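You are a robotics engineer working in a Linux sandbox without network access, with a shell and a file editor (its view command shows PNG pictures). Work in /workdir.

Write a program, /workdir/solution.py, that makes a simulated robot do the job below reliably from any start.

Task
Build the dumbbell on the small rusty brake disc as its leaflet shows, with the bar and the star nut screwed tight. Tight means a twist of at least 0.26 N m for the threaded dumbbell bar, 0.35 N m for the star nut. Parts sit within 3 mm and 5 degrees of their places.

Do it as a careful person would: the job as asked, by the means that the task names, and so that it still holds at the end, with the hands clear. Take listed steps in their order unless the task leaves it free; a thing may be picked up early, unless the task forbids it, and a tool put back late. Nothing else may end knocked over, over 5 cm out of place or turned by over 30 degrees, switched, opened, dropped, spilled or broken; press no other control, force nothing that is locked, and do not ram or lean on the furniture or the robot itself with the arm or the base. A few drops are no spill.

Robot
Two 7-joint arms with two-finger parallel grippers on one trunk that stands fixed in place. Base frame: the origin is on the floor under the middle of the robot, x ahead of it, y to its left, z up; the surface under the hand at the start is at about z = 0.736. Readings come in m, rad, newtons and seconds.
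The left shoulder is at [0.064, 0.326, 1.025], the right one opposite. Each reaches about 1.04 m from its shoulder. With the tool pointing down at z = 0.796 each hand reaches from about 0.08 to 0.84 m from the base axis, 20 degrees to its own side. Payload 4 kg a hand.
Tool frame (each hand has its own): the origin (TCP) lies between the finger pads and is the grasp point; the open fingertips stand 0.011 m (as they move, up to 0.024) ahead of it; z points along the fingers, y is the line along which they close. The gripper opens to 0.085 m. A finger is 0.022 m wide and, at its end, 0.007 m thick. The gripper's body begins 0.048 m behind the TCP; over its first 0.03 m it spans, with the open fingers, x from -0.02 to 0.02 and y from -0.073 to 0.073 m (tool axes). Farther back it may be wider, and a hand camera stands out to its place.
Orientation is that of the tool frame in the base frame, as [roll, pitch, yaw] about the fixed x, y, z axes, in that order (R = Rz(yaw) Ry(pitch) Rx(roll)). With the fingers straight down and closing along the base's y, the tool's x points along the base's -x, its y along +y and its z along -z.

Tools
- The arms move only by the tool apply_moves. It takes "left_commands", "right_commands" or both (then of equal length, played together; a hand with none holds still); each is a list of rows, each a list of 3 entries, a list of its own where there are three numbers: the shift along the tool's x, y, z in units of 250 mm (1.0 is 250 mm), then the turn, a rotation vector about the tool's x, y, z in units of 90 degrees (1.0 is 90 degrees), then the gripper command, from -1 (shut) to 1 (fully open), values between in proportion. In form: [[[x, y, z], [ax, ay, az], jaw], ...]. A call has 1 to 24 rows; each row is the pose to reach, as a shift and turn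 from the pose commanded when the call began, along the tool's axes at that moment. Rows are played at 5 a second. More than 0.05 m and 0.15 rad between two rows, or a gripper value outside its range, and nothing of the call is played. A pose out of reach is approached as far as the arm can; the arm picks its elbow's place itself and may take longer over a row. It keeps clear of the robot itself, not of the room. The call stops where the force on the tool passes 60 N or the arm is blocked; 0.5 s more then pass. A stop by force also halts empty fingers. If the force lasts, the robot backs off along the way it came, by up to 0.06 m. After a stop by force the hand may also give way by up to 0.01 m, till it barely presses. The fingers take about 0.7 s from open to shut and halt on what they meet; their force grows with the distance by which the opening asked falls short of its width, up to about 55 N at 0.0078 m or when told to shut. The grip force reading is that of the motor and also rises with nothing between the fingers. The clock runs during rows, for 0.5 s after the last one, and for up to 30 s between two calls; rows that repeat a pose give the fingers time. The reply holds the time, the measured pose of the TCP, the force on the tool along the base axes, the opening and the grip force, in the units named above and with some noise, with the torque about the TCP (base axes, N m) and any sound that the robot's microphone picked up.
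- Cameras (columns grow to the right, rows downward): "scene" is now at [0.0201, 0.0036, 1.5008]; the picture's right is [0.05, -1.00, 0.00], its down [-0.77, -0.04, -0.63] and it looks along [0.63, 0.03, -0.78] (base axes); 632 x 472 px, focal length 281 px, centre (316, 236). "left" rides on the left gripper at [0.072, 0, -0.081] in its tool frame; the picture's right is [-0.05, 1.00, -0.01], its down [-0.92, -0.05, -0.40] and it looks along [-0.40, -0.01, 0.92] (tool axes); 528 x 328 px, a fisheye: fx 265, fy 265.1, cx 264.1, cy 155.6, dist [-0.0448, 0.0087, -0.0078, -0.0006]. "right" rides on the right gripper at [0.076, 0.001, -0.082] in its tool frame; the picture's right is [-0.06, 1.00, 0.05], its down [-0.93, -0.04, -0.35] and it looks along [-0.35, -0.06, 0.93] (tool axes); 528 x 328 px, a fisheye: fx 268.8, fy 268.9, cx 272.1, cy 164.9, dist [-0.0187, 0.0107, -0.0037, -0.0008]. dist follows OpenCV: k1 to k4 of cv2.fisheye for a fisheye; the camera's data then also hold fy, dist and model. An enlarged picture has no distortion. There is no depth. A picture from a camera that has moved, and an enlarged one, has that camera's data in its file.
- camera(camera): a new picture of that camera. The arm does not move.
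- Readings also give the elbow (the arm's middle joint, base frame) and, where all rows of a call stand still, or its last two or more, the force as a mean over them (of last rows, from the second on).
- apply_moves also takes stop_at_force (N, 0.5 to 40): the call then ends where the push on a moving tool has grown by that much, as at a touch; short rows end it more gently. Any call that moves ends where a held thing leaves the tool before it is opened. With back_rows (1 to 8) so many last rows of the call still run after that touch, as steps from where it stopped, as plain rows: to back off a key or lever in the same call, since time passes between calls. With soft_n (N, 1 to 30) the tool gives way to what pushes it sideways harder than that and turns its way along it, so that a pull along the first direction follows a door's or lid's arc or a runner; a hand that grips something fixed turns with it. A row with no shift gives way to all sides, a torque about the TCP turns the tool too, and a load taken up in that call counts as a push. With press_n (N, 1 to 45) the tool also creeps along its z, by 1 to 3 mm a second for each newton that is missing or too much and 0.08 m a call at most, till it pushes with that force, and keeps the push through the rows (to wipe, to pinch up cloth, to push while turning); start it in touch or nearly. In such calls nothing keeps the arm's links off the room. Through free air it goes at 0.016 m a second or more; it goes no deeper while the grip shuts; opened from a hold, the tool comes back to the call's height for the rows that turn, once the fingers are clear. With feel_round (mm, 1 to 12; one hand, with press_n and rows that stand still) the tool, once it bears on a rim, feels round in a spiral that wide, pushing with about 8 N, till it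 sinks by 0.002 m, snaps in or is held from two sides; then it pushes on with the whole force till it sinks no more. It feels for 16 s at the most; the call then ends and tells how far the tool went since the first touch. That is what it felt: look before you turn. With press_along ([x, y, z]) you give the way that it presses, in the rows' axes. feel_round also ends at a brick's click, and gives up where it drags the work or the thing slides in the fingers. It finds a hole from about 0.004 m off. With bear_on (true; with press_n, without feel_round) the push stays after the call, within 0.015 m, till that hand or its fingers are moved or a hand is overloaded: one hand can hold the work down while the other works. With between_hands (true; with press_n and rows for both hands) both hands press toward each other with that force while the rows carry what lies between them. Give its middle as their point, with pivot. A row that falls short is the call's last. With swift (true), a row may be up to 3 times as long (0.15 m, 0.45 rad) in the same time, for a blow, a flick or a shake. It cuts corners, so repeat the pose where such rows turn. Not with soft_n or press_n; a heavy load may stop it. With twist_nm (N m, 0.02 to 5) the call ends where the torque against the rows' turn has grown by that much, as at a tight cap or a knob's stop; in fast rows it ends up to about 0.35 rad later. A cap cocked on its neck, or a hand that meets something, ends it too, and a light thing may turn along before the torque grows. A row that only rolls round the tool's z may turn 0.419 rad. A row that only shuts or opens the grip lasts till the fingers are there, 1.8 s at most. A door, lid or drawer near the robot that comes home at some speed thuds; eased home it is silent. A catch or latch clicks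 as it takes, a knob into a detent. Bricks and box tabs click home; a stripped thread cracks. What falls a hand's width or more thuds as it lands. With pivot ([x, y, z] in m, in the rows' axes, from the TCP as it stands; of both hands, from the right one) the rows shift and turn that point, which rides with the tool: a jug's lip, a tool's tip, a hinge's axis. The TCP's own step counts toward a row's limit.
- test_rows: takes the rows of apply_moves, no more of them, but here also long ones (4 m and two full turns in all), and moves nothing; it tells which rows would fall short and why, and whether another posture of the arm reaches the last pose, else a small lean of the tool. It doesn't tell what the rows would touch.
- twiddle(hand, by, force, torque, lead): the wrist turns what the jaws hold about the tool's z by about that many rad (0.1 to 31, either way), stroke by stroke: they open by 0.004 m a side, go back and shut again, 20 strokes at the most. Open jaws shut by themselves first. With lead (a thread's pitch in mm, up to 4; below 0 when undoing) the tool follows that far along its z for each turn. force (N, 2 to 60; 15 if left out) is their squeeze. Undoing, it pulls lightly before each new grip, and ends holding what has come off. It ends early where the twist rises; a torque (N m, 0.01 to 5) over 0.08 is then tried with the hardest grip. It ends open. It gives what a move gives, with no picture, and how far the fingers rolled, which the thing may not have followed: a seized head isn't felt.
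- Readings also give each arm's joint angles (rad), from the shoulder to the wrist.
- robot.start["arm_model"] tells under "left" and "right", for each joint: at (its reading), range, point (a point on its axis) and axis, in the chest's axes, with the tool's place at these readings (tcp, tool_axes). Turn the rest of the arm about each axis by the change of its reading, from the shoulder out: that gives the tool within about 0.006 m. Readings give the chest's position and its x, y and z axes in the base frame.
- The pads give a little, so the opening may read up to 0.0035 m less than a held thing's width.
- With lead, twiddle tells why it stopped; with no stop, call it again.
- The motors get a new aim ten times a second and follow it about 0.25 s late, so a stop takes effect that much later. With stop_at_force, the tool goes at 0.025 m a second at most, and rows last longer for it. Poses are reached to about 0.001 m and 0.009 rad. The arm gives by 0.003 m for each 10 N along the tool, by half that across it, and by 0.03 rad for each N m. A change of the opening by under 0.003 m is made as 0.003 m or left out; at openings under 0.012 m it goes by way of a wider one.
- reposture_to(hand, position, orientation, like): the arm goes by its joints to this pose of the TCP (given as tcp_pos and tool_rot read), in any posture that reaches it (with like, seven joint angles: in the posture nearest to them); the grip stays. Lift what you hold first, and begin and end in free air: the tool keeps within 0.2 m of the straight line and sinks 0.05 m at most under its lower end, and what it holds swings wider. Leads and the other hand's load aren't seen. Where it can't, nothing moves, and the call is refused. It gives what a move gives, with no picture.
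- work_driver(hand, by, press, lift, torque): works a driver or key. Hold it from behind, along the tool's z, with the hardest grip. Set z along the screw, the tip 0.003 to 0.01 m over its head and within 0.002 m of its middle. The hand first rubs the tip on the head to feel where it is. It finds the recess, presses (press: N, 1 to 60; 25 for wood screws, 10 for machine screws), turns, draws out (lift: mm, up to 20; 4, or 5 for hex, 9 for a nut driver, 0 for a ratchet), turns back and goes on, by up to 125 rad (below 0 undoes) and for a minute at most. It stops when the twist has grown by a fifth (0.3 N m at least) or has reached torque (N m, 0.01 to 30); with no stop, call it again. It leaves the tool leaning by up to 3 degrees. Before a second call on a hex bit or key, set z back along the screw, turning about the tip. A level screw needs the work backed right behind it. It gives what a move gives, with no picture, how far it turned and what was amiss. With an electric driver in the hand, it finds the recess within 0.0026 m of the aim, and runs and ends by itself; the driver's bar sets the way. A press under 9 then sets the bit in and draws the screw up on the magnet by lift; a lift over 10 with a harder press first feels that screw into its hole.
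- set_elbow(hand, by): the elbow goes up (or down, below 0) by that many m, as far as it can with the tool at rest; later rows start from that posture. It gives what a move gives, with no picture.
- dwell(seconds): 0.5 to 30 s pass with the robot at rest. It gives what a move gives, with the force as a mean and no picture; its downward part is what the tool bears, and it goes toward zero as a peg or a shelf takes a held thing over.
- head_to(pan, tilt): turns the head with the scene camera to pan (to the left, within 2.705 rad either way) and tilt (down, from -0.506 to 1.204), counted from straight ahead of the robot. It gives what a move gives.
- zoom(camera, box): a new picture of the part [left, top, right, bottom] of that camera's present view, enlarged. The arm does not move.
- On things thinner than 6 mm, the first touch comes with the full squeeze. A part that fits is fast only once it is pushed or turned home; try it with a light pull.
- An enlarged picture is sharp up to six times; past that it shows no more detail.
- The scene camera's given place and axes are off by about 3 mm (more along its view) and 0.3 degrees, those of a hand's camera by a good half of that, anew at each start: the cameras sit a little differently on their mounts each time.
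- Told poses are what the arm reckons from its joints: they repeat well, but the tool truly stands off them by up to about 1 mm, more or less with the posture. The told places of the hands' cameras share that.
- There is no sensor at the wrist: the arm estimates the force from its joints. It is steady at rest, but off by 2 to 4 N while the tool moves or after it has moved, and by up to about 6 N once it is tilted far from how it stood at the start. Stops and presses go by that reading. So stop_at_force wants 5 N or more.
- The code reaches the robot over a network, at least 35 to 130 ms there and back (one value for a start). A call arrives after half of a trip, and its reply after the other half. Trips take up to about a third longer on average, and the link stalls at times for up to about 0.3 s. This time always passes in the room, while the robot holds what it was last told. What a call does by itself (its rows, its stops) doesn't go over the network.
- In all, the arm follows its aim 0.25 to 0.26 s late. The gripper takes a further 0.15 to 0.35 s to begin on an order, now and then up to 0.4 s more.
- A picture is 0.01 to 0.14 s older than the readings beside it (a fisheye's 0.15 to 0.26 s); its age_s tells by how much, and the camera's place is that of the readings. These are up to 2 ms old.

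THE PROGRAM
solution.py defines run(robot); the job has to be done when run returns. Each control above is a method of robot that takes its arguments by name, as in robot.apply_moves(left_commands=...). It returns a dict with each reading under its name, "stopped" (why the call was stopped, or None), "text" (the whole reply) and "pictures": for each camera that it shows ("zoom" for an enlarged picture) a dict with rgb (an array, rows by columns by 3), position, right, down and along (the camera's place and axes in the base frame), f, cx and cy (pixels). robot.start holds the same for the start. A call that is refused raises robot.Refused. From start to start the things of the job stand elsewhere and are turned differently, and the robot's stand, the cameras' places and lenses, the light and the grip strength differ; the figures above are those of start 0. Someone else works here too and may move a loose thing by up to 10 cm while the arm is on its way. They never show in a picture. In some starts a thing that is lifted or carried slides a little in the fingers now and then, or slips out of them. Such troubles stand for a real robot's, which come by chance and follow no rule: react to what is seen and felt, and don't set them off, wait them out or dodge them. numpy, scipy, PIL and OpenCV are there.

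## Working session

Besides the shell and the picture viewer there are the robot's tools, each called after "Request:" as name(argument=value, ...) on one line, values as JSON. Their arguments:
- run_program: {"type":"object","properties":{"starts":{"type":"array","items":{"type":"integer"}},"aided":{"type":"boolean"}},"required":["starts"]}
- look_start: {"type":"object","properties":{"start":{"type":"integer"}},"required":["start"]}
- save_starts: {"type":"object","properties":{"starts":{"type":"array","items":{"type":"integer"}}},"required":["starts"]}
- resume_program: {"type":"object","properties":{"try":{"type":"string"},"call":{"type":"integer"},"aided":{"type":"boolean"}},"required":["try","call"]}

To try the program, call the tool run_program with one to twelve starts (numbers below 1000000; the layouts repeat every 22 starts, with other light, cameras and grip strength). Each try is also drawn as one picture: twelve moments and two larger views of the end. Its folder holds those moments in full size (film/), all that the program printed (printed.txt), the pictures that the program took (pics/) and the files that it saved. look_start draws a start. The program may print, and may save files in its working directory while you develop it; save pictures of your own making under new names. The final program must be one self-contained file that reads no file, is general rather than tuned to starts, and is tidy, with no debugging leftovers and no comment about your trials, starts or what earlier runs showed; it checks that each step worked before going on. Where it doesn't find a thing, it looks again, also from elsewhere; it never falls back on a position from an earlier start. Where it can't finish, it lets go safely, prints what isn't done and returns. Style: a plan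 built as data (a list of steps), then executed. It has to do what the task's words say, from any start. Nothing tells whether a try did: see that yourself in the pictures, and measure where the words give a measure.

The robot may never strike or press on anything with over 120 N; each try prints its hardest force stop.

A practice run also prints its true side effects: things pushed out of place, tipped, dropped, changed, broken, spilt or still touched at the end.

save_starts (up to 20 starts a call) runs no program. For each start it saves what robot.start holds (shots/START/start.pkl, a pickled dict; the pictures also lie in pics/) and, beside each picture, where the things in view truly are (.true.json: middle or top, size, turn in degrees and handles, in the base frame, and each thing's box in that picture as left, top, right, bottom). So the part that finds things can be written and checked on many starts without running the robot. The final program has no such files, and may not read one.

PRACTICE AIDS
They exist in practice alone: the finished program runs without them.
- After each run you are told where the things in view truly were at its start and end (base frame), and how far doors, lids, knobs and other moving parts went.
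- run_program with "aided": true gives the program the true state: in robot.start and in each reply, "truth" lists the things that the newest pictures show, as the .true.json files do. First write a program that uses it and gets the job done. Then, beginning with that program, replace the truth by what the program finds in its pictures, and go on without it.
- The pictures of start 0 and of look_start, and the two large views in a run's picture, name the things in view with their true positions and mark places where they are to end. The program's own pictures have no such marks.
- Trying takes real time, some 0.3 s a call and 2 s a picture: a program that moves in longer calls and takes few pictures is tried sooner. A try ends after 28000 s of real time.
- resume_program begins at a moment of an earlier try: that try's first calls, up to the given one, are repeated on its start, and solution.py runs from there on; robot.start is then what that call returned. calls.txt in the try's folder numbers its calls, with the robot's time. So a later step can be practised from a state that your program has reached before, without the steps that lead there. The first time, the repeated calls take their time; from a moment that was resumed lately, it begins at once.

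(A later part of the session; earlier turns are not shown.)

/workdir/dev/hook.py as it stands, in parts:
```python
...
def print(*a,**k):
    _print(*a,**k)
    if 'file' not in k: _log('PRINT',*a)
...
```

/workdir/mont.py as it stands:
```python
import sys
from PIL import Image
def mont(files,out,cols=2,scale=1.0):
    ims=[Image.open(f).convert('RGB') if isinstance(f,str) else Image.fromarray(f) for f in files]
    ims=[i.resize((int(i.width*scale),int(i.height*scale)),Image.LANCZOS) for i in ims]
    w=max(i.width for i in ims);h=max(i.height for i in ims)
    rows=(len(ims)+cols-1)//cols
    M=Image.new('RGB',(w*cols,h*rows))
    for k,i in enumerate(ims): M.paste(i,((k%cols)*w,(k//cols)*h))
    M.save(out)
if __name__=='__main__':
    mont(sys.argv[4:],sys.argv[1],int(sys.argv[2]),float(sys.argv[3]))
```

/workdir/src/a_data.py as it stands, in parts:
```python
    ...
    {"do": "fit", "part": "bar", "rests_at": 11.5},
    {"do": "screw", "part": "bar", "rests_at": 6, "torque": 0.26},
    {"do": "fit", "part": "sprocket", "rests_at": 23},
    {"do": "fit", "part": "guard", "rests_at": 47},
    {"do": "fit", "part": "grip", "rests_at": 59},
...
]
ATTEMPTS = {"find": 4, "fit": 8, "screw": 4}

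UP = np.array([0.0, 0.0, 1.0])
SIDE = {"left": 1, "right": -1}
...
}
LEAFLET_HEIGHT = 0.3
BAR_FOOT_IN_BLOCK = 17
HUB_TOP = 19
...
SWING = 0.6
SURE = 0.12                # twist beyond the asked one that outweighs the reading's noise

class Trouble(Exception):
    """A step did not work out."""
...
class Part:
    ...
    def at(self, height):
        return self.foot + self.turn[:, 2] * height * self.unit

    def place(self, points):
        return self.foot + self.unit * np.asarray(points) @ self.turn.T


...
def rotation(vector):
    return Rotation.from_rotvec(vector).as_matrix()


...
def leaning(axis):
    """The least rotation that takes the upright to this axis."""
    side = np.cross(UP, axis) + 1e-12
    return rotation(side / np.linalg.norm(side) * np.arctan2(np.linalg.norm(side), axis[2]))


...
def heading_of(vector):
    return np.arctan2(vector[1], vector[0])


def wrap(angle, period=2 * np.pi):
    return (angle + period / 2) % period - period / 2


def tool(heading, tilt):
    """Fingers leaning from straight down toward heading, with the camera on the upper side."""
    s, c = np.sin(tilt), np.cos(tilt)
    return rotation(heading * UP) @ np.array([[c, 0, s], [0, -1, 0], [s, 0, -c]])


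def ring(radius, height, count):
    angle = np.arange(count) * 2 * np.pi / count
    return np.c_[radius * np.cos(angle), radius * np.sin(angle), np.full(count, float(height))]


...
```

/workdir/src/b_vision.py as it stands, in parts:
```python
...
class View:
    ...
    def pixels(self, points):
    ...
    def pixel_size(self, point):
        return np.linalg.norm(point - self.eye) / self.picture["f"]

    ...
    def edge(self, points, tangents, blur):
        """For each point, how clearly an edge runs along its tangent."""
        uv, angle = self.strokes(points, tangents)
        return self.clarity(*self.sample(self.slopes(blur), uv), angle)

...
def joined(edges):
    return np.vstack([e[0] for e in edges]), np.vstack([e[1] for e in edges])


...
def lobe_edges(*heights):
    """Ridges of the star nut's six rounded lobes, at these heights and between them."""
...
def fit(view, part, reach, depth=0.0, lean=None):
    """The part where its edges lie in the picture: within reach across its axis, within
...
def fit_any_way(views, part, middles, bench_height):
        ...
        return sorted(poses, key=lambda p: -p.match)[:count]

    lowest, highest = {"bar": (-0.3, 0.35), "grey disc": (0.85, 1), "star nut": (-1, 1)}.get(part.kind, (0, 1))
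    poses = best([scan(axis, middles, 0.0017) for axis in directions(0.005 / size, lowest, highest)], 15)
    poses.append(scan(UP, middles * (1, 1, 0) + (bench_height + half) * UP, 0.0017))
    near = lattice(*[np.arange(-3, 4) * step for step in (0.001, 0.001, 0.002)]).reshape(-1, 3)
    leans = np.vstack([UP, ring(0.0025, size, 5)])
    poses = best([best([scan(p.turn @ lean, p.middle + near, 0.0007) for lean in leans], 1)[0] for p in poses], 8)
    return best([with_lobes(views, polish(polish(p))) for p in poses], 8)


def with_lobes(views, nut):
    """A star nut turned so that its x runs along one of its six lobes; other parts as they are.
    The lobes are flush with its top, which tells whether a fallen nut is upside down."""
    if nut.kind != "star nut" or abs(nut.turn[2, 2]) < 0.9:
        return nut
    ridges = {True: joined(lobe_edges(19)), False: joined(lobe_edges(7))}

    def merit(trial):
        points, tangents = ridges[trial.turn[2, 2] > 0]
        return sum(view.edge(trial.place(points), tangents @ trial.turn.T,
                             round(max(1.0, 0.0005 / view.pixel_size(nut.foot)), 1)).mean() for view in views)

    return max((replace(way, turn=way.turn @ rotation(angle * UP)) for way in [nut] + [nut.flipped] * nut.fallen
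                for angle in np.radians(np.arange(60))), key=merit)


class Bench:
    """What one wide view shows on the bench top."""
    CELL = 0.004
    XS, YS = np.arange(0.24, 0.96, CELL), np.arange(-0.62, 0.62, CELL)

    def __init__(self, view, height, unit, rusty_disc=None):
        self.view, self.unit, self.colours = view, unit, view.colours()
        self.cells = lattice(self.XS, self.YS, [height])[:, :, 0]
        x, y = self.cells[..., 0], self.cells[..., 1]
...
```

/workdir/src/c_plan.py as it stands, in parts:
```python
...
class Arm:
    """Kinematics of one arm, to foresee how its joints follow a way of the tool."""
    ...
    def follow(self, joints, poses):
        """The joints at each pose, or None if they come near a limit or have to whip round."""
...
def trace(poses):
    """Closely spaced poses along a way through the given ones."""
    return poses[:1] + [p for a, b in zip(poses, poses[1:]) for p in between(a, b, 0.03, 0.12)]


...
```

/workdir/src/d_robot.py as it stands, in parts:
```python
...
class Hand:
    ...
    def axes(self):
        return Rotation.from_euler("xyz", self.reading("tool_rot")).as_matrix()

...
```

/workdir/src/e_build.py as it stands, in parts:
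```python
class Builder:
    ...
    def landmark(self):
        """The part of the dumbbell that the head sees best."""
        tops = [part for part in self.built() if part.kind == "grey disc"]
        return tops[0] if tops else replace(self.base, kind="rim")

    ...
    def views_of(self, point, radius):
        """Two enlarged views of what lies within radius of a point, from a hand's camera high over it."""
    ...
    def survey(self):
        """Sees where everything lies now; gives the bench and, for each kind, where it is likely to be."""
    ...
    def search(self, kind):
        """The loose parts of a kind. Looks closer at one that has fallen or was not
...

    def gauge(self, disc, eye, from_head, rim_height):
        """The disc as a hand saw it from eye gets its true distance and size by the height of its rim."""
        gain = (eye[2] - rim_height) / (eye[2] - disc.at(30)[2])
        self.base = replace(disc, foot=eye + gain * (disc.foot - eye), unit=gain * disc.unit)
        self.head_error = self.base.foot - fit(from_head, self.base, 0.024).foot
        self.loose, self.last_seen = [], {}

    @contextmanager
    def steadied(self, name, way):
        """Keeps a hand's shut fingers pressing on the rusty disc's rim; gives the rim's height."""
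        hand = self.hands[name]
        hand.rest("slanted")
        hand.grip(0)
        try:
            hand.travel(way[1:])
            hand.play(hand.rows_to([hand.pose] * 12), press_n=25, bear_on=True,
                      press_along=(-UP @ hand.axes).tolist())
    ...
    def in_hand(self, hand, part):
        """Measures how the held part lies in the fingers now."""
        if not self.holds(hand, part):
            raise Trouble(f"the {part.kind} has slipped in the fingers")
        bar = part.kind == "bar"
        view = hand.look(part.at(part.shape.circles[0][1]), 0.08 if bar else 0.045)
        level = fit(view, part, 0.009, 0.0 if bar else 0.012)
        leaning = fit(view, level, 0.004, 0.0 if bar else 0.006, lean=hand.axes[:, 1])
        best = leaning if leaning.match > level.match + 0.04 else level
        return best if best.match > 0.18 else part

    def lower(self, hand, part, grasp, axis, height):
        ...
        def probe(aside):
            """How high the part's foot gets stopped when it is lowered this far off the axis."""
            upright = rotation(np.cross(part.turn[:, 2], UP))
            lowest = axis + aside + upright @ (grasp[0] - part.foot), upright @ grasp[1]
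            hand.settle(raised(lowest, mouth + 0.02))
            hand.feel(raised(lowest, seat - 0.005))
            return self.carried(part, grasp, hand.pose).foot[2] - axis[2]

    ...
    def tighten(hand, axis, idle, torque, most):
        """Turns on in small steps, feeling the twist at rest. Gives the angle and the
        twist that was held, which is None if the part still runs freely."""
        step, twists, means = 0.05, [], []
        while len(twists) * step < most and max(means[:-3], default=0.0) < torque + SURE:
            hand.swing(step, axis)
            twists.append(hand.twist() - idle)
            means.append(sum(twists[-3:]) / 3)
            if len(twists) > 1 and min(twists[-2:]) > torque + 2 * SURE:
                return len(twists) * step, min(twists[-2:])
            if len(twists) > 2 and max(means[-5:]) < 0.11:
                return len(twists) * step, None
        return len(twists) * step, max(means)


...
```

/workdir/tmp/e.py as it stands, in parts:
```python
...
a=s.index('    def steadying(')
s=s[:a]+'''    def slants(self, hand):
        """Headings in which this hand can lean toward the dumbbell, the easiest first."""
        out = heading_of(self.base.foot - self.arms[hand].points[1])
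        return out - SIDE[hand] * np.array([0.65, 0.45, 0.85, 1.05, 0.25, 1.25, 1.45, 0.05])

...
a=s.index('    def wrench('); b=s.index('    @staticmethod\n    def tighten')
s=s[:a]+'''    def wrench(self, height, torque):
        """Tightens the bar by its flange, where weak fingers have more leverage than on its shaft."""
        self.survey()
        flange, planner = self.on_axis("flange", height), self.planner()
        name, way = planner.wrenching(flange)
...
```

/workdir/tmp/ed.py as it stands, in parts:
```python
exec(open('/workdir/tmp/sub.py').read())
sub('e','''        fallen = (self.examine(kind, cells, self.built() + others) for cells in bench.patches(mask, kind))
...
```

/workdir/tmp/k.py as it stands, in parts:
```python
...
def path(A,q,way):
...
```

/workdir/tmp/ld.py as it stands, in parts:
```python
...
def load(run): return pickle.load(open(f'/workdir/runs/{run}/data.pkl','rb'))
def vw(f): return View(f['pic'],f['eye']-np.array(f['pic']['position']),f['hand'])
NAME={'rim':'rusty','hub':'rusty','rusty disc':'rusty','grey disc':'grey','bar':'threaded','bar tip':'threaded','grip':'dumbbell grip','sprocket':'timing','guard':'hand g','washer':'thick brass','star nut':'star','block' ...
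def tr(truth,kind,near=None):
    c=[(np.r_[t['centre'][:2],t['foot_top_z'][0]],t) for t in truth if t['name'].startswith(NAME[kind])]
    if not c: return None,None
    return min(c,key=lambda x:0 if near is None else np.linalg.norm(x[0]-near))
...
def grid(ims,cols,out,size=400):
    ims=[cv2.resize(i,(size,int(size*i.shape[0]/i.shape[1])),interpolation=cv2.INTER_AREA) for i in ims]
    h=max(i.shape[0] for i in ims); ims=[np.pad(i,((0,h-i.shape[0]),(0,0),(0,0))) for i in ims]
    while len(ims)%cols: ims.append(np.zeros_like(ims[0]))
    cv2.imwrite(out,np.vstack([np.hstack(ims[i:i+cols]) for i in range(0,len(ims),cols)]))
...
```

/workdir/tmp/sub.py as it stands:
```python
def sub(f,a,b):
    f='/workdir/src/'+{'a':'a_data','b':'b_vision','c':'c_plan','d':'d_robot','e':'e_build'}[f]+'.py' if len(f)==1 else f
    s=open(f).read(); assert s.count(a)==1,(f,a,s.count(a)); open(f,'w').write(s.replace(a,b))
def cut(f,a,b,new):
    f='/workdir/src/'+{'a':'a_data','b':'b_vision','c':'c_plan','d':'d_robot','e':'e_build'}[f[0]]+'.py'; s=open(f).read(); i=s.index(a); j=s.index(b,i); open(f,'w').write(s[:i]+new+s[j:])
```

```bash
cd /workdir && cat > tmp/tw.py <<'E'
import re,glob,sys
for f in sorted(sum((glob.glob(f'/workdir/runs/{a}*/log.txt') for a in sys.argv[1:]),[])):
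    L=open(f).read().split('\n'); stage='bar'
    for i,l in enumerate(L):
        if 'LOWERED star' in l: stage='nut'
        if 'TIGHTEN' in l and 'twist 0.00' not in l:
            idle=float(re.search(r'idle (\S+)',l).group(1)); n=round(float(re.search(r'angle (\S+)',l).group(1))/.05)
            mz=lambda s:int(round(100*(float(re.search(r'Mz (\S+)',s).group(1))-idle)))
            rel=lambda s:(re.search(r'rel (\S+)',s).group(1).split('/')+['0']*3)[1 if stage=='bar' else 2][:-2]
            before=[s for s in L[:i] if ' mv ' in s][-n-1:]; after=[s for s in L[i:] if ' mv ' in s][:1]
            print(f.split('/')[-2].replace('_start','/'),stage,re.search(r'twist (\S+)',l).group(1),'|',' '.join(str(mz(s)) for s in before),'| after',mz(after[0]),'| rel',rel(before[0]),*[rel(s) for s in before[-5:]],rel(after[0]))
E
python tmp/tw.py 023 022
```

```text
022/2 bar 0.60 | -35 21 29 17 60 62 | after 8 | rel 267 265 265 265 265 266 266
022/2 nut 0.63 | -24 48 29 32 36 60 59 53 63 82 | after 6 | rel 275 262 259 256 254 251 251
022/22 bar 0.68 | -20 47 44 45 68 87 | after -3 | rel 234 234 234 234 234 234 234
022/22 nut 0.59 | -12 18 15 29 33 47 37 47 52 59 70 | after -3 | rel 11 356 353 350 348 346 345
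022/26 bar 0.51 | -14 14 33 51 58 | after 10 | rel 73 73 71 69 69 69 69
022/26 nut 0.58 | -9 52 50 59 56 60 58 | after 1 | rel 200 197 194 191 188 185 185
022/31 bar 0.37 | -17 30 29 28 35 37 28 27 20 21 31 13 19 32 44 29 38 | after 14 | rel 17 4 4 4 4 4 4
022/31 bar 0.73 | 13 36 73 83 | after -11 | rel 4 4 4 4 4 4
022/31 nut 0.20 | 24 13 17 19 6 24 17 19 3 -3 -2 18 | after 3 | rel 227 207 204 201 198 195 195
022/31 nut 0.52 | -14 27 41 39 58 55 44 43 49 | after -16 | rel 283 273 270 267 264 261 261
022/45 bar 0.62 | -16 44 62 71 | after -2 | rel 63 63 63 63 63 62
022/45 nut 0.62 | -24 33 26 37 43 49 52 58 62 64 | after 12 | rel 69 56 53 50 48 45 45
022/47 bar 0.70 | -2 23 20 24 30 37 27 32 43 32 10 40 70 70 | after -2 | rel 106 86 86 86 86 86 86
022/47 nut 0.65 | 10 12 16 15 23 27 34 47 65 65 | after 3 | rel 297 284 281 278 276 273 273
022/50 bar 0.59 | -23 49 70 59 | after -3 | rel 170 170 169 170 170 170
022/50 nut 0.14 | 17 7 3 25 8 8 12 8 22 7 8 | after 2 | rel 48 31 28 25 22 20 19
022/50 nut 0.61 | -14 20 26 34 45 61 54 54 56 71 | after 8 | rel 173 160 157 154 152 149 149
022/52 bar 0.54 | -24 37 59 54 | after 3 | rel 326 326 324 324 324 324
022/52 nut 0.52 | -17 42 28 29 41 45 47 59 50 47 55 | after -4 | rel 275 259 256 253 251 248 248
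022/55 bar 0.60 | -26 33 15 30 42 46 64 60 | after 1 | rel 204 204 203 204 203 203 203
022/55 nut 0.65 | -19 31 20 29 35 42 49 45 49 70 54 72 | after 7 | rel 314 295 292 289 287 284 284
022/7 bar 0.54 | -13 9 23 26 26 27 36 30 40 54 61 | after -5 | rel 355 339 336 334 334 334 334
023/66 bar 0.64 | -3 16 38 25 32 32 46 81 64 | after 9 | rel 231 220 218 218 218 218 218
023/66 nut 0.54 | -27 27 20 31 39 56 58 41 64 59 | after 3 | rel 237 224 222 220 218 216 215
023/67 bar 0.45 | -21 33 36 31 34 37 39 56 35 43 49 | after -11 | rel 78 62 62 62 61 61 62
023/67 nut 0.33 | 4 21 17 10 13 5 -2 8 17 30 33 36 | after -7 | rel 40 21 18 16 13 10 10
023/67 nut 0.61 | -34 31 25 27 36 33 51 61 66 | after -1 | rel 9 0 357 354 352 349 348
023/68 bar 0.52 | -16 21 17 13 9 31 54 52 | after -15 | rel 138 131 128 125 123 123 124
023/68 nut 0.58 | -3 17 19 25 15 30 35 34 39 50 47 58 52 64 44 | after 14 | rel 62 36 33 30 27 24 24
023/69 bar 0.64 | -31 41 48 55 45 67 64 | after -14 | rel 90 86 87 87 86 87 87
023/69 nut 0.61 | -15 45 50 61 63 | after 6 | rel 122 122 120 117 115 112 112
023/70 bar 0.40 | -18 27 33 42 47 29 20 14 | after -4 | rel 76 72 69 69 69 69 69
023/71 bar 0.65 | -20 65 99 | after -2 | rel 288 288 288 288 288
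023/71 nut 0.63 | -22 19 43 56 51 52 63 73 | after 3 | rel 346 341 338 335 333 330 330
023/72 bar 0.53 | -25 21 36 26 31 50 46 63 38 33 | after 10 | rel 171 169 170 169 169 169 169
023/72 nut 0.67 | -31 29 30 30 42 34 52 67 47 67 85 | after 6 | rel 166 152 149 147 144 141 141
023/73 bar 0.56 | -21 35 56 62 | after 12 | rel 34 34 33 34 34 34
023/73 nut 0.55 | -22 30 22 22 17 15 40 41 35 44 50 49 59 57 42 | after -17 | rel 247 223 220 217 215 212 212
023/74 bar 0.44 | -2 22 23 22 28 22 23 25 32 48 45 34 45 55 | after 19 | rel 312 288 288 288 287 288 288
023/74 nut 0.29 | 37 35 26 26 30 28 23 18 17 18 5 16 | after 15 | rel 134 114 111 108 105 102 102
023/74 nut 0.67 | -33 33 50 67 74 | after 12 | rel 319 319 319 317 314 311 311
023/75 bar 0.60 | -7 33 26 10 11 20 60 62 | after -7 | rel 18 10 7 5 4 4 4
023/75 nut 0.27 | 34 23 29 27 24 31 18 20 11 10 17 | after 13 | rel 129 112 109 106 103 101 101
023/75 nut 0.59 | -12 36 48 56 49 59 63 | after 11 | rel 302 299 296 293 290 288 288
023/76 bar 0.54 | -22 44 47 40 37 55 54 | after -11 | rel 342 338 335 332 331 330 330
023/76 nut 0.59 | -7 27 17 26 39 48 47 43 55 60 59 58 | after -9 | rel 174 157 154 151 149 146 145
023/77 bar 0.64 | -7 23 15 28 8 18 29 26 18 64 66 | after -6 | rel 215 204 204 204 204 205 205
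023/77 nut 0.55 | 12 23 38 21 36 53 47 46 38 56 70 | after 15 | rel 322 306 303 300 298 295 295
```

```bash
cd /workdir && grep -l -i crack runs/*/log.txt; python - <<'E'
exec(open('tmp/sub.py').read())
sub('e',"min(twists[-2:]) > torque + 2 * SURE:","min(twists[-2:]) > 2 * torque:")
E
python - <<'E'
exec(open('/workdir/tmp/ld.py').read())
ims=[]
for s in (66,67,68,69,71,72,73,74,75,76,77):
    D=load(f'023_start{s}'); v=D['views'][0]; view=vw(v)
    t=[u for w in D['views'] for u in w['truth'] if u['name']=='dumbbell leaflet'][0]
    u=view.pixels(np.array(t['centre'])).astype(int)
    im=view.picture['rgb'][0:160,max(u[0]-125,0):u[0]+125,::-1]
    ims.append(cv2.resize(im,None,fx=2,fy=2,interpolation=cv2.INTER_CUBIC))
grid(ims,3,'/workdir/tmp/a.png',480)
E
```

```text
Traceback (most recent call last):
  File "<stdin>", line 5, in <module>
IndexError: list index out of range
```

View /workdir/tmp/a.png

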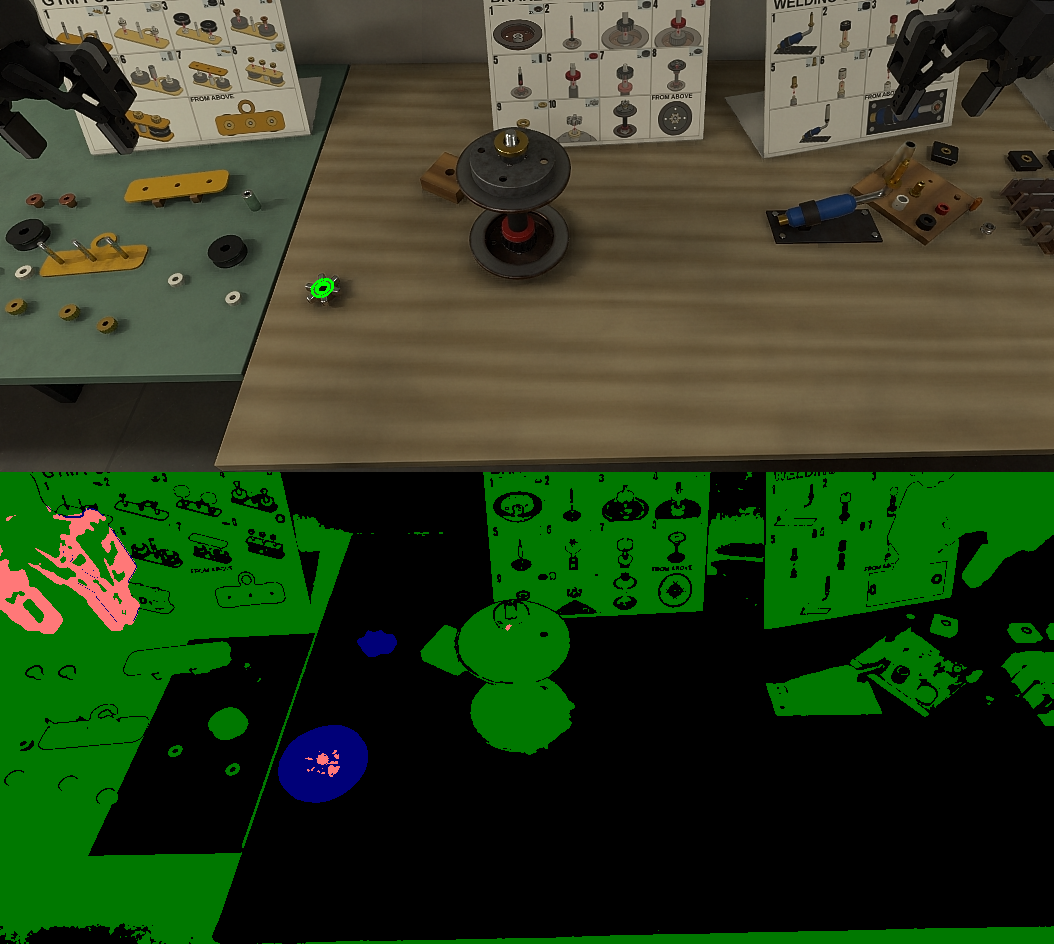

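```bash
cd /workdir && python - <<'E'
exec(open('/workdir/tmp/ld.py').read())
ims=[]
for s in (66,67,68,69,71,72,73,74,75,76,77):
    D=load(f'023_start{s}'); v=D['views'][0]; view=vw(v)
    u=view.pixels(np.array([0.92,0.0,0.85])).astype(int)
    im=view.picture['rgb'][0:160,u[0]-165:u[0]+165,::-1]
    ims.append(cv2.resize(im,None,fx=2,fy=2,interpolation=cv2.INTER_CUBIC))
grid(ims,3,'/workdir/tmp/a.png',520)
E
```

```text
(no output)
```

View /workdir/tmp/a.png

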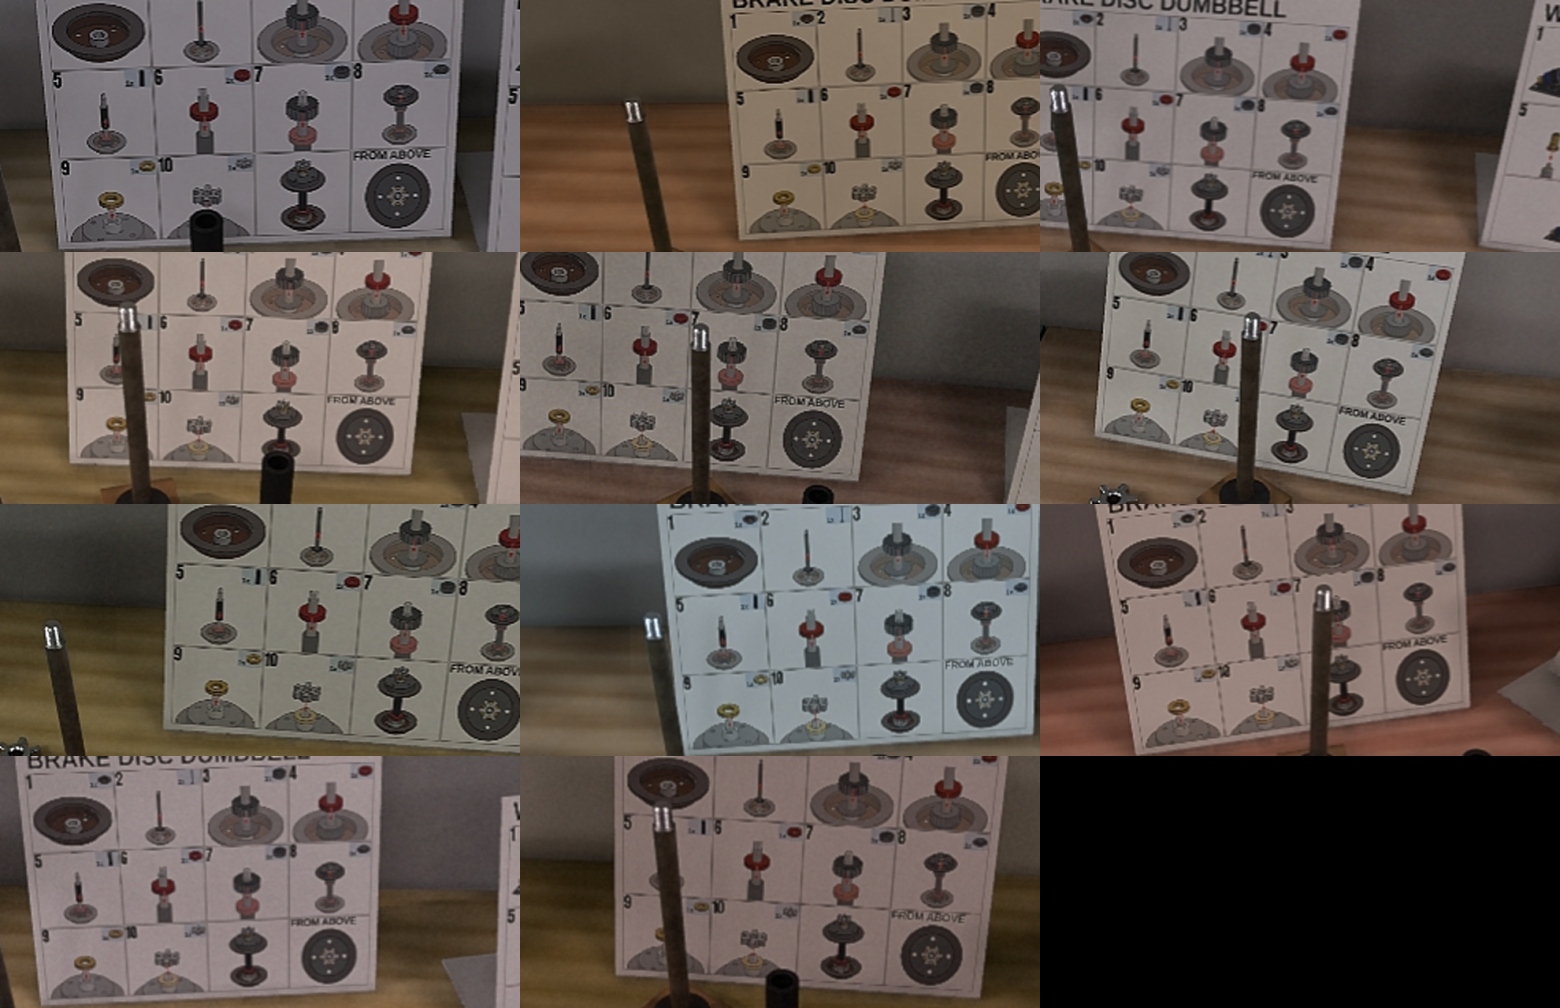

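View /workdir/runs/023_start66/film.png

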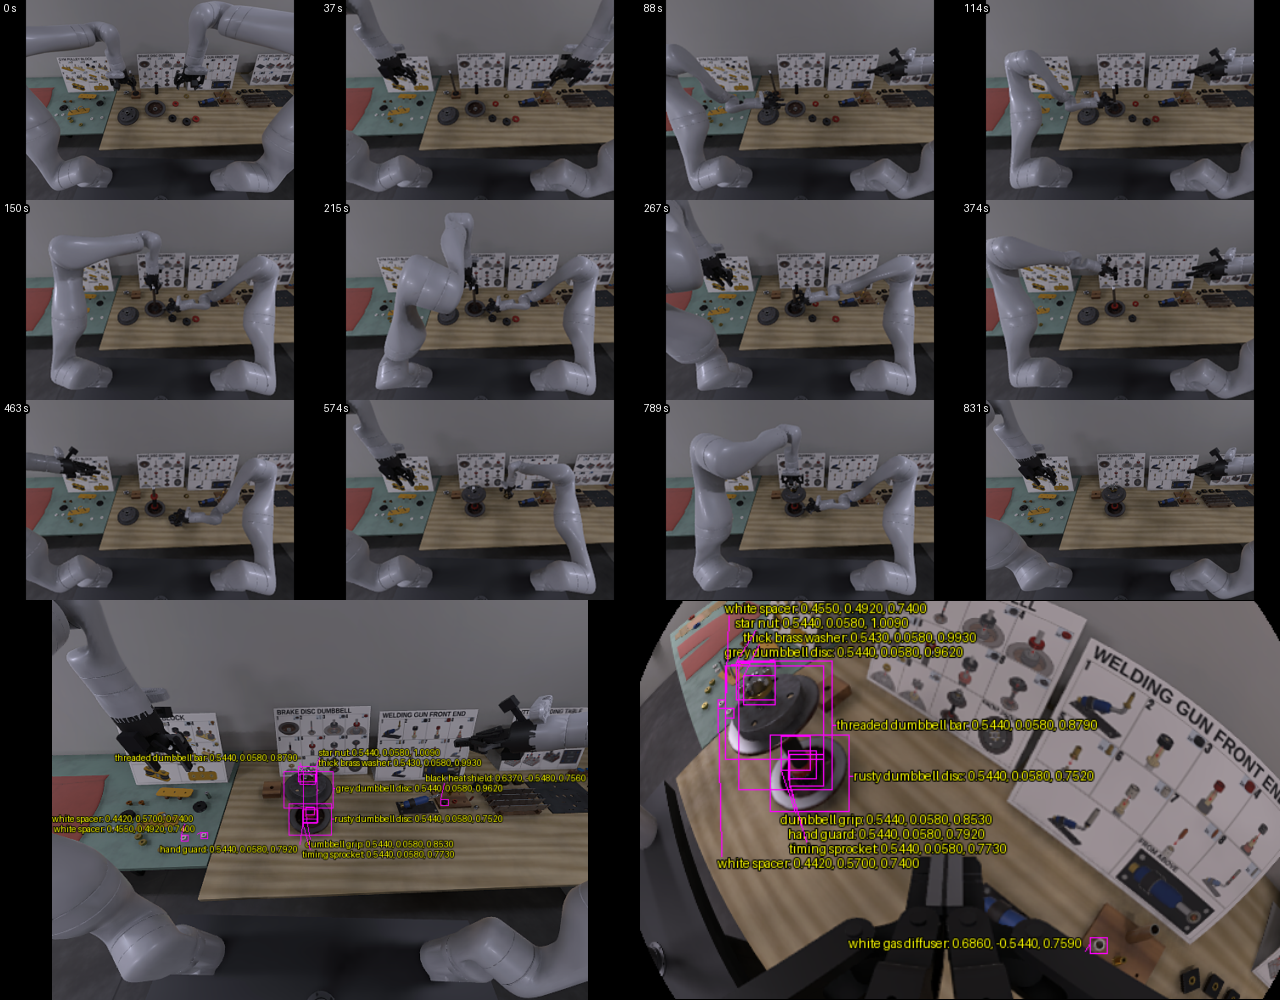

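```bash
cd /workdir && ls runs/023_start66/film; python - <<'E'
import json,glob
f=sorted(glob.glob('/workdir/shots/0/pics/*scene*.true.json'))[0]
d=json.load(open(f))
for t in (d if isinstance(d,list) else d.get('things',d)):
    if any(k in str(t) for k in ('disc','sprocket','star','leaflet')): print(t)
E
```

```text
00_0s.png
01_37s.png
02_88s.png
03_114s.png
04_150s.png
05_215s.png
06_267s.png
07_374s.png
08_463s.png
09_574s.png
10_789s.png
11_831s.png
{'name': 'rusty dumbbell disc', 'centre': [0.542, 0.055, 0.752], 'size': [0.178, 0.178, 0.031], 'yaw': -78.0, 'tilt': 0, 'foot_top_z': [0.736, 0.767], 'box': [281, 232, 337, 278]}
{'name': 'timing sprocket', 'centre': [0.454, -0.088, 0.748], 'size': [0.065, 0.065, 0.025], 'yaw': -90.0, 'tilt': 0, 'foot_top_z': [0.736, 0.761], 'box': [343, 271, 365, 294]}
{'name': 'timing sprocket', 'centre': [0.425, -0.199, 0.748], 'size': [0.065, 0.065, 0.025], 'yaw': -64.0, 'tilt': 0, 'foot_top_z': [0.736, 0.761], 'box': [381, 281, 404, 304]}
{'name': 'grey dumbbell disc', 'centre': [0.48, 0.278, 0.762], 'size': [0.178, 0.178, 0.052], 'yaw': -119.0, 'tilt': 0, 'foot_top_z': [0.736, 0.788], 'box': [207, 248, 265, 298]}
{'name': 'star nut', 'centre': [0.735, 0.349, 0.746], 'size': [0.061, 0.058, 0.021], 'yaw': -105.0, 'tilt': 0, 'foot_top_z': [0.736, 0.757], 'box': [225, 203, 241, 217]}
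```

```bash
cd /workdir && rm -rf bak/src023 && cp -r src bak/src023; python - <<'E'
exec(open('/workdir/tmp/ld.py').read())
import json,re
ims=[]
for s in (66,73):
    D=load(f'023_start{s}')
    F=[f for f in D['fits'] if f['part']['kind'] in('rusty disc','grey disc')]
    print([(f['n'],f['who']) for f in F])
    n0=F[1]['n']; T=[f for f in D['fits'] if f['n']<n0][-1]
    for f in [F[0],T,F[1],F[2],F[4]]: ims.append(f['pic']['rgb'][...,::-1])
    L=open(f'/workdir/runs/023_start{s}/log.txt').read()
    n=[int(m) for m in re.findall(r'(\d+) FIT from_head head rim',L)][-1]
    g=sorted(glob.glob(f'/workdir/runs/023_start{s}/pics/*.png')); print(n,len(g),g[:3])
    C=[l.split()[0] for l in open(f'/workdir/runs/023_start{s}/calls.txt') if 'zoom' in l or 'camera' in l]
    print(C.index(str(n)),len(C))
    g=[x for x in g if 'zoom' in x]; Z=[l.split()[0] for l in open(f'/workdir/runs/023_start{s}/calls.txt') if 'zoom' in l]
    ims.append(cv2.imread(g[min(Z.index(str(n)),len(g)-1)]))
grid(ims,3,'/workdir/tmp/a.png',400)
E
for s in 66 67 68 69 71 72 73 74 75 76 77; do grep "FIT.* grey disc" runs/023_start$s/log.txt | tail -1 | awk '{printf "%s ", $NF}'; grep "FIT survey.* grey disc" -B1 runs/023_start$s/log.txt | grep -o "rel [^/]*" | tail -1; done
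```

```text
[(16, 'find'), (272, 'sight'), (281, 'in_hand'), (281, 'in_hand'), (286, 'sight'), (297, 'sight')]
265 95 ['/workdir/runs/023_start66/pics/000_left.png', '/workdir/runs/023_start66/pics/000_right.png', '/workdir/runs/023_start66/pics/000_scene.png']
66 92
[(16, 'find'), (265, 'sight'), (274, 'in_hand'), (274, 'in_hand'), (279, 'sight'), (289, 'sight')]
258 95 ['/workdir/runs/023_start73/pics/000_left.png', '/workdir/runs/023_start73/pics/000_right.png', '/workdir/runs/023_start73/pics/000_scene.png']
66 92
-128.0 rel -80.0
-111.0 rel -95.0
-133.0 rel -90.0
-103.0 rel -97.0
-130.0 rel -91.0
-89.0 rel -81.0
-127.0 rel -88.0
-99.0 rel -104.0
-77.0 rel -81.0
-73.0 rel -95.0
-88.0 rel -93.0
```

View /workdir/tmp/a.png

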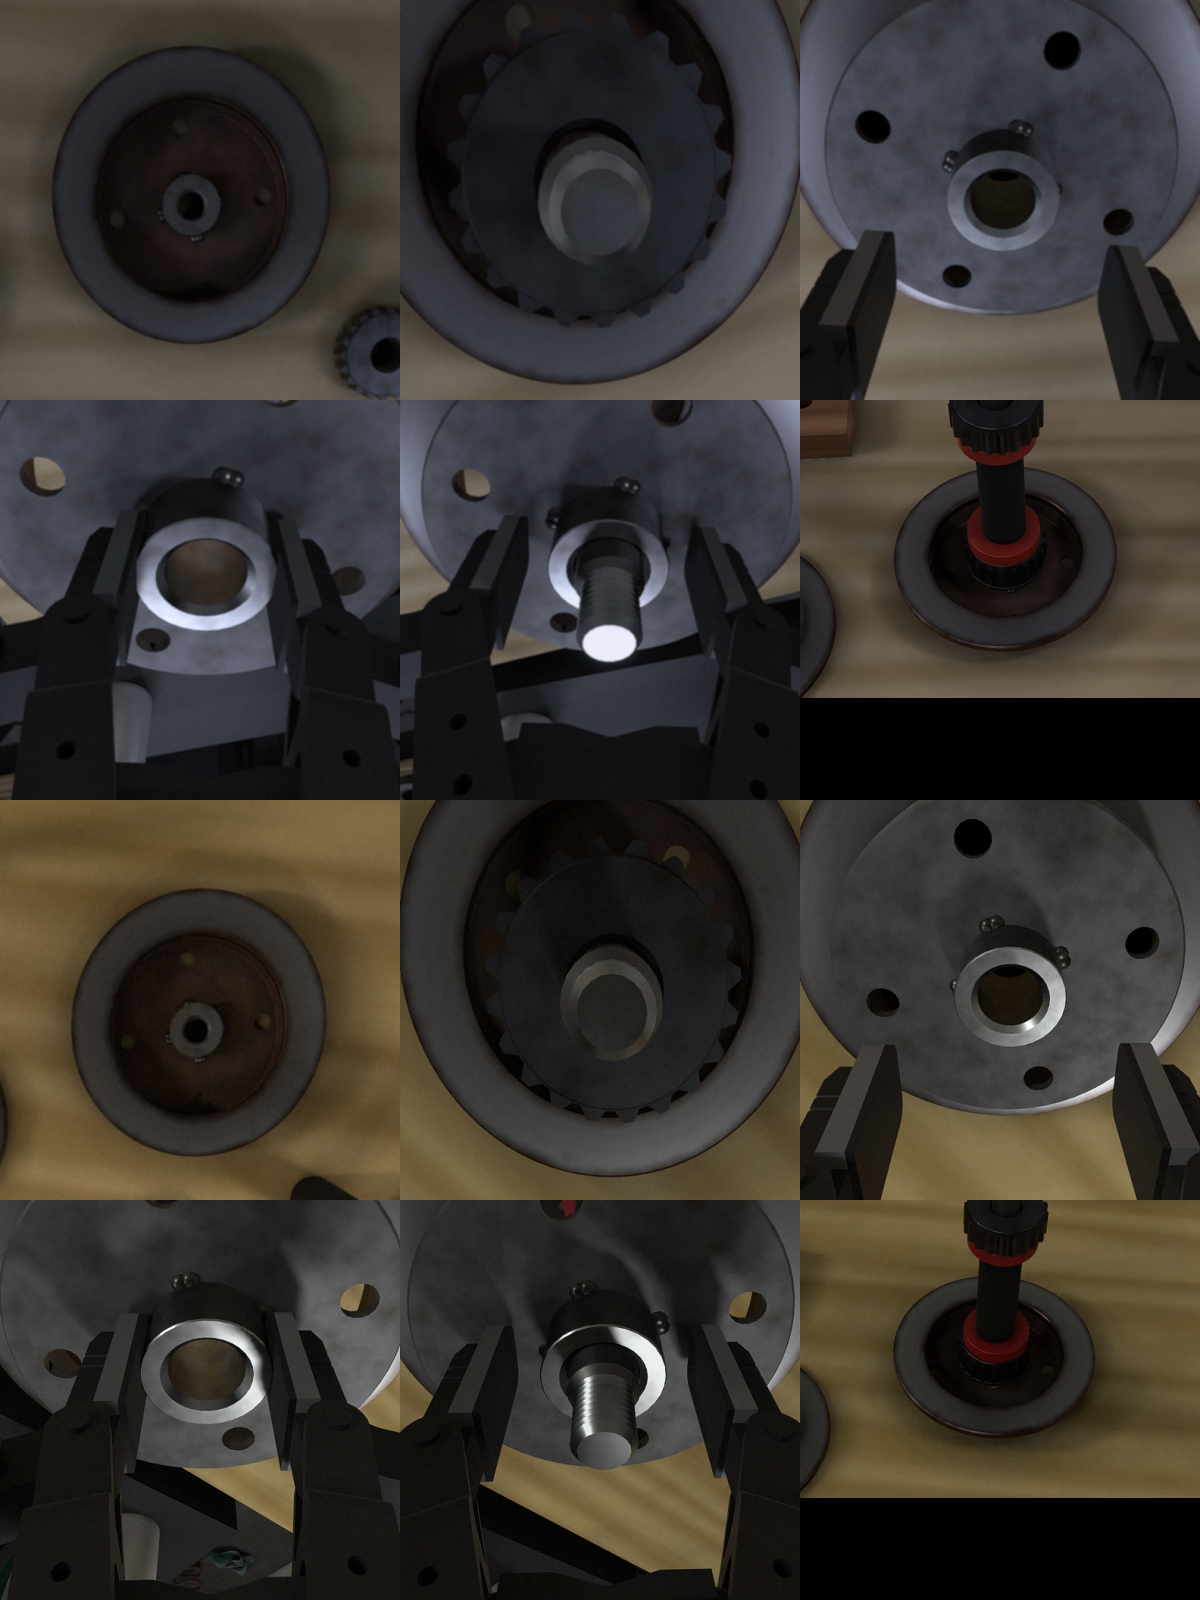

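```bash
cd /workdir && cat > tmp/holes.py <<'E'
exec(open('/workdir/tmp/ld.py').read())
out=[]
for r in sorted(glob.glob('/workdir/runs/02[0-3]*/data.pkl')):
    try: D=pickle.load(open(r,'rb')) if os.path.getsize(r)<4e8 else None
    except Exception: continue
    if not D: continue
    seen=set()
    for f in D['fits']:
        k=(f['part']['kind'],f['who'])
        if k in (('rusty disc','find'),('grey disc','sight'),('grey disc','in_hand')) and k not in seen and f['res']['match']>0.3:
            seen.add(k); out.append(dict(f,run=r.split('/')[-2]))
pickle.dump(out,open('/workdir/tmp/holes.pkl','wb')); print(len(out))
for kind,who,zs in (('grey disc','sight',(29,30,31)),('rusty disc','find',(3,4,5,6,7))):
    F=[f for f in out if f['part']['kind']==kind and f['who']==who][-16:]; V=[vw(f) for f in F]; R=[]
    for Rr,r,z in product(np.arange(42,52,1.),np.arange(4,7,.4),zs):
        s=0
        for f,v in zip(F,V):
            p=Part(**f['res']); t=tr(f['truth'],kind)[1]; p.turn=rotation(np.radians(t['yaw'])*UP)
            rim=ring(r,0,24); P,T=joined([(rim+m,np.cross(UP,rim)/r) for m in ring(Rr,z,4)])
            s+=v.edge(p.place(P),T@p.turn.T,1.5).mean()
        R.append((round(s/len(F),3),Rr,round(r,1),z))
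    print(kind,np.array(sorted(R)[::-1][:4]).tolist())
E
python tmp/holes.py
```

```text
104
grey disc [[0.857, 47.0, 5.6, 30.0], [0.824, 47.0, 6.0, 30.0], [0.806, 47.0, 5.6, 31.0], [0.797, 47.0, 5.6, 29.0]]
rusty disc [[0.396, 47.0, 5.6, 3.0], [0.39, 46.0, 5.6, 7.0], [0.387, 46.0, 5.6, 6.0], [0.385, 47.0, 6.0, 3.0]]
```

```bash
cd /workdir && grep -n "with_lobes" src/*.py dev/hook.py tmp/*.py | cut -c1-140; python - <<'E'
exec(open('tmp/sub.py').read())
cut('b',"def with_lobes(views, nut):","class Bench:",'''def pattern(part):
    """Points and tangents of the edges that show how far a part is turned about its axis."""
    if part.kind == "star nut":
        return joined(lobe_edges(19 if part.turn[2, 2] > 0 else 7))
    hole = ring(1, 0, 24)
    return joined([(middle + 5.7 * hole, np.cross(UP, hole)) for middle in ring(46.8, BOLT_FACE[part.kind], 4)])


def oriented(views, part):
    """The star nut with its x through a lobe, a brake disc with its x through a bolt hole; other parts
    as they are. The lobes are flush with the nut's top, which tells whether a fallen one is upside down."""
    if part.kind not in ("star nut", *BOLT_FACE) or abs(part.turn[2, 2]) < 0.9:
        return part

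    def merit(trial):
        points, tangents = pattern(trial)
        return sum(view.edge(trial.place(points), tangents @ trial.turn.T,
                             round(max(1.0, 0.0005 / view.pixel_size(part.foot)), 1)).mean() for view in views)

    ways_up = [part, part.flipped] if part.fallen and part.kind == "star nut" else [part]
    return max((replace(way, turn=way.turn @ rotation(angle * UP))
                for way in ways_up for angle in np.radians(np.arange(90))), key=merit)


''')
sub('a','LEAFLET_HEIGHT = 0.3\n','BOLT_FACE = {"rusty disc": 5, "grey disc": 30}    # height of the face with the four bolt holes\nLEAFLET_HEIGHT = 0.3\n')
E
sed -i 's/with_lobes/oriented/g' src/*.py tmp/*.py; python - <<'E'
exec(open('/workdir/tmp/ld.py').read())
import time
out=pickle.load(open('/workdir/tmp/holes.pkl','rb'))
for k in (('rusty disc','find'),('grey disc','sight'),('grey disc','in_hand')):
    e=[]; t0=time.time()
    for f in out:
        if (f['part']['kind'],f['who'])==k:
            p=oriented([vw(f)],Part(**f['res'])); t=tr(f['truth'],k[0])[1]
            e.append(int(round(wrap(np.degrees(heading_of(p.turn[:,0]))-t['yaw'],90))))
    print(k,e,time.time()-t0)
E
```

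```text
src/b_vision.py:283:    return best([with_lobes(views, polish(polish(p))) for p in poses], 8)
src/b_vision.py:286:def with_lobes(views, nut):
src/e_build.py:96:            seen = [with_lobes([view], p) for p in bench.find(kind, waiting.count(kind), known, likely.get(kind), barred)
src/e_build.py:179:                return with_lobes([view], seen)
tmp/p1.py:154:def with_lobes(view, nut):
tmp/p2.py:220:            seen = [with_lobes(view, p) for p in bench.find(kind, waiting.count(kind), known, likely.get(kind), barred)
tmp/p2.py:296:''','''                return with_lobes(view, seen)
tmp/p2.py:304:''','''    poses = [with_lobes(views[0], refine(refine(start, 0.0015), 0.0005)) for start in starts]
('rusty disc', 'find') [0, 0, 1, 0, 0, 0, 0, 0, 1, 1, 0, 0, 1, -1, 0, 0, 1, 0, 0, 0, 0, 0, 0, 0, 0, 0, 1, 0, 0, 1, 0, 1, 0, 0, 0, 0, 0, 0, 0, 1, 0, 1] 2.2569286823272705
('grey disc', 'sight') [0, 0, 0, 0, 0, 0, 0, 0, 0, 0, 0, 0, 0, 0, 0, -1, 0, 0, 0, 0, 0, 0, 0, -1, 0, 1, 0, 0, 0, 0, 0] 1.7613236904144287
('grey disc', 'in_hand') [-1, 0, 0, 0, -1, 0, 0, 0, 1, 0, -1, 1, 0, 0, -1, 0, 0, 0, 0, 0, 1, 0, 1, 0, 0, 0, 1, 0, -1, 0, 0] 1.7748768329620361
```

```bash
cd /workdir && python - <<'E'
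exec(open('tmp/sub.py').read())
sub('a','''"torque": 0.26},
''','''"torque": 0.26},
    {"do": "note_holes", "part": "rusty disc"},
''')
sub('a','{"find": 4, "fit": 8, "screw": 4}','{"find": 4, "note_holes": 4, "fit": 8, "screw": 4}')
sub('a',"SURE = 0.12 ","DRAG = 0.04                # angle by which tightening the nut takes the grey disc along\nSURE = 0.12 ")
sub('e','''    @contextmanager
    def steadied(''','''    def note_holes(self, step):
        """Notes how the rusty disc's bolt holes lie; the grey disc's are to come over them."""
        self.survey()
        views = self.views_of(self.base.at(30), 0.11)
        rim = fit(views[0], self.landmark(), 0.008)
        if rim.match < 0.24:
            raise Trouble("the rusty disc is not where it was")
        self.base = replace(self.base, turn=oriented(views, replace(rim, kind=step["part"])).turn)

    @contextmanager
    def steadied(''')
sub('e',"        return best if best.match > 0.18 else part\n","        return oriented([view], best) if best.match > 0.18 else part\n")
sub('e','''        leaning = fit(view, level, 0.004, 0.0 if bar else 0.006, lean=hand.axes[:, 1])
        best = leaning if leaning.match > level.match + 0.04 else level
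''','''        tipped = fit(view, level, 0.004, 0.0 if bar else 0.006, lean=hand.axes[:, 1])
        best = tipped if tipped.match > level.match + 0.04 else level
''')
sub('e','''            upright = rotation(np.cross(part.turn[:, 2], UP))
            lowest = axis + aside + upright @ (grasp[0] - part.foot), upright @ grasp[1]
''','''            turn = rotation(np.cross(part.turn[:, 2], UP))
            if part.kind == "grey disc":
                holes_apart = heading_of(self.base.turn[:, 0]) - heading_of(part.turn[:, 0])
                turn = rotation(wrap(holes_apart + DRAG, np.pi / 2) * UP) @ turn
            lowest = axis + aside + turn @ (grasp[0] - part.foot), turn @ grasp[1]
''')
E
grep -h "JUMP rusty" runs/*/log.txt; python - <<'E'
exec(open('/workdir/tmp/ld.py').read())
st=pickle.load(open('/workdir/shots/0/start.pkl','rb'))
arms={h:Arm(st,h) for h in SIDE}; print(arms['left'].range.round(2).tolist())
for z in (0.747+.292*1.08,0.747+.292*1.08+.05):
  for y in (-.15,-.08,0,.05,.1,.17):
    h='left' if y>0 else 'right'; a=arms[h]; rest,q=a.rests['upright']; out=[]
    for x in np.arange(.36,.76,.01):
        p=np.array([x,y,z]); ax=tool(heading_of(p-a.points[1]),0)
        if a.follow(q,trace([rest,(p,ax),(p-0.12*UP,ax)])): out.append(round(x,2))
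    print(round(z,3),y,h,out[0],out[-1],len(out))
E
```

```text
10637 JUMP rusty dumbbell disc [[0.577, -0.023, 0.745]] -> [0.567, -0.029, 0.758] tilt 13 hand 0.09
10638 JUMP rusty dumbbell disc [[0.567, -0.029, 0.758]] -> [0.571, -0.027, 0.745] tilt 0 hand 0.10
179 JUMP rusty dumbbell disc [[0.583, -0.063, 0.775]] -> [0.605, -0.07, 0.762] tilt 0 hand 0.11
24 JUMP rusty dumbbell disc [[0.568, 0.025, 0.756]] -> [0.5, 0.076, 0.756] tilt 0 hand 0.13
24 JUMP rusty dumbbell disc [[0.564, 0.028, 0.755]] -> [0.493, 0.066, 0.755] tilt 0 hand 0.15
[[-3.05, 3.05], [-2.2, 2.2], [-3.05, 3.05], [0.03, 2.53], [-3.05, 3.05], [-2.04, 2.04], [-3.05, 3.05]]
1.062 -0.15 right 0.36 0.67 32
1.062 -0.08 right 0.36 0.65 30
1.062 0 right 0.36 0.61 26
1.062 0.05 left 0.36 0.63 28
1.062 0.1 left 0.36 0.65 30
1.062 0.17 left 0.36 0.68 33
1.112 -0.15 right 0.36 0.63 28
1.112 -0.08 right 0.36 0.6 25
1.112 0 right 0.36 0.56 21
1.112 0.05 left 0.36 0.59 24
1.112 0.1 left 0.36 0.61 26
1.112 0.17 left 0.36 0.64 29
```

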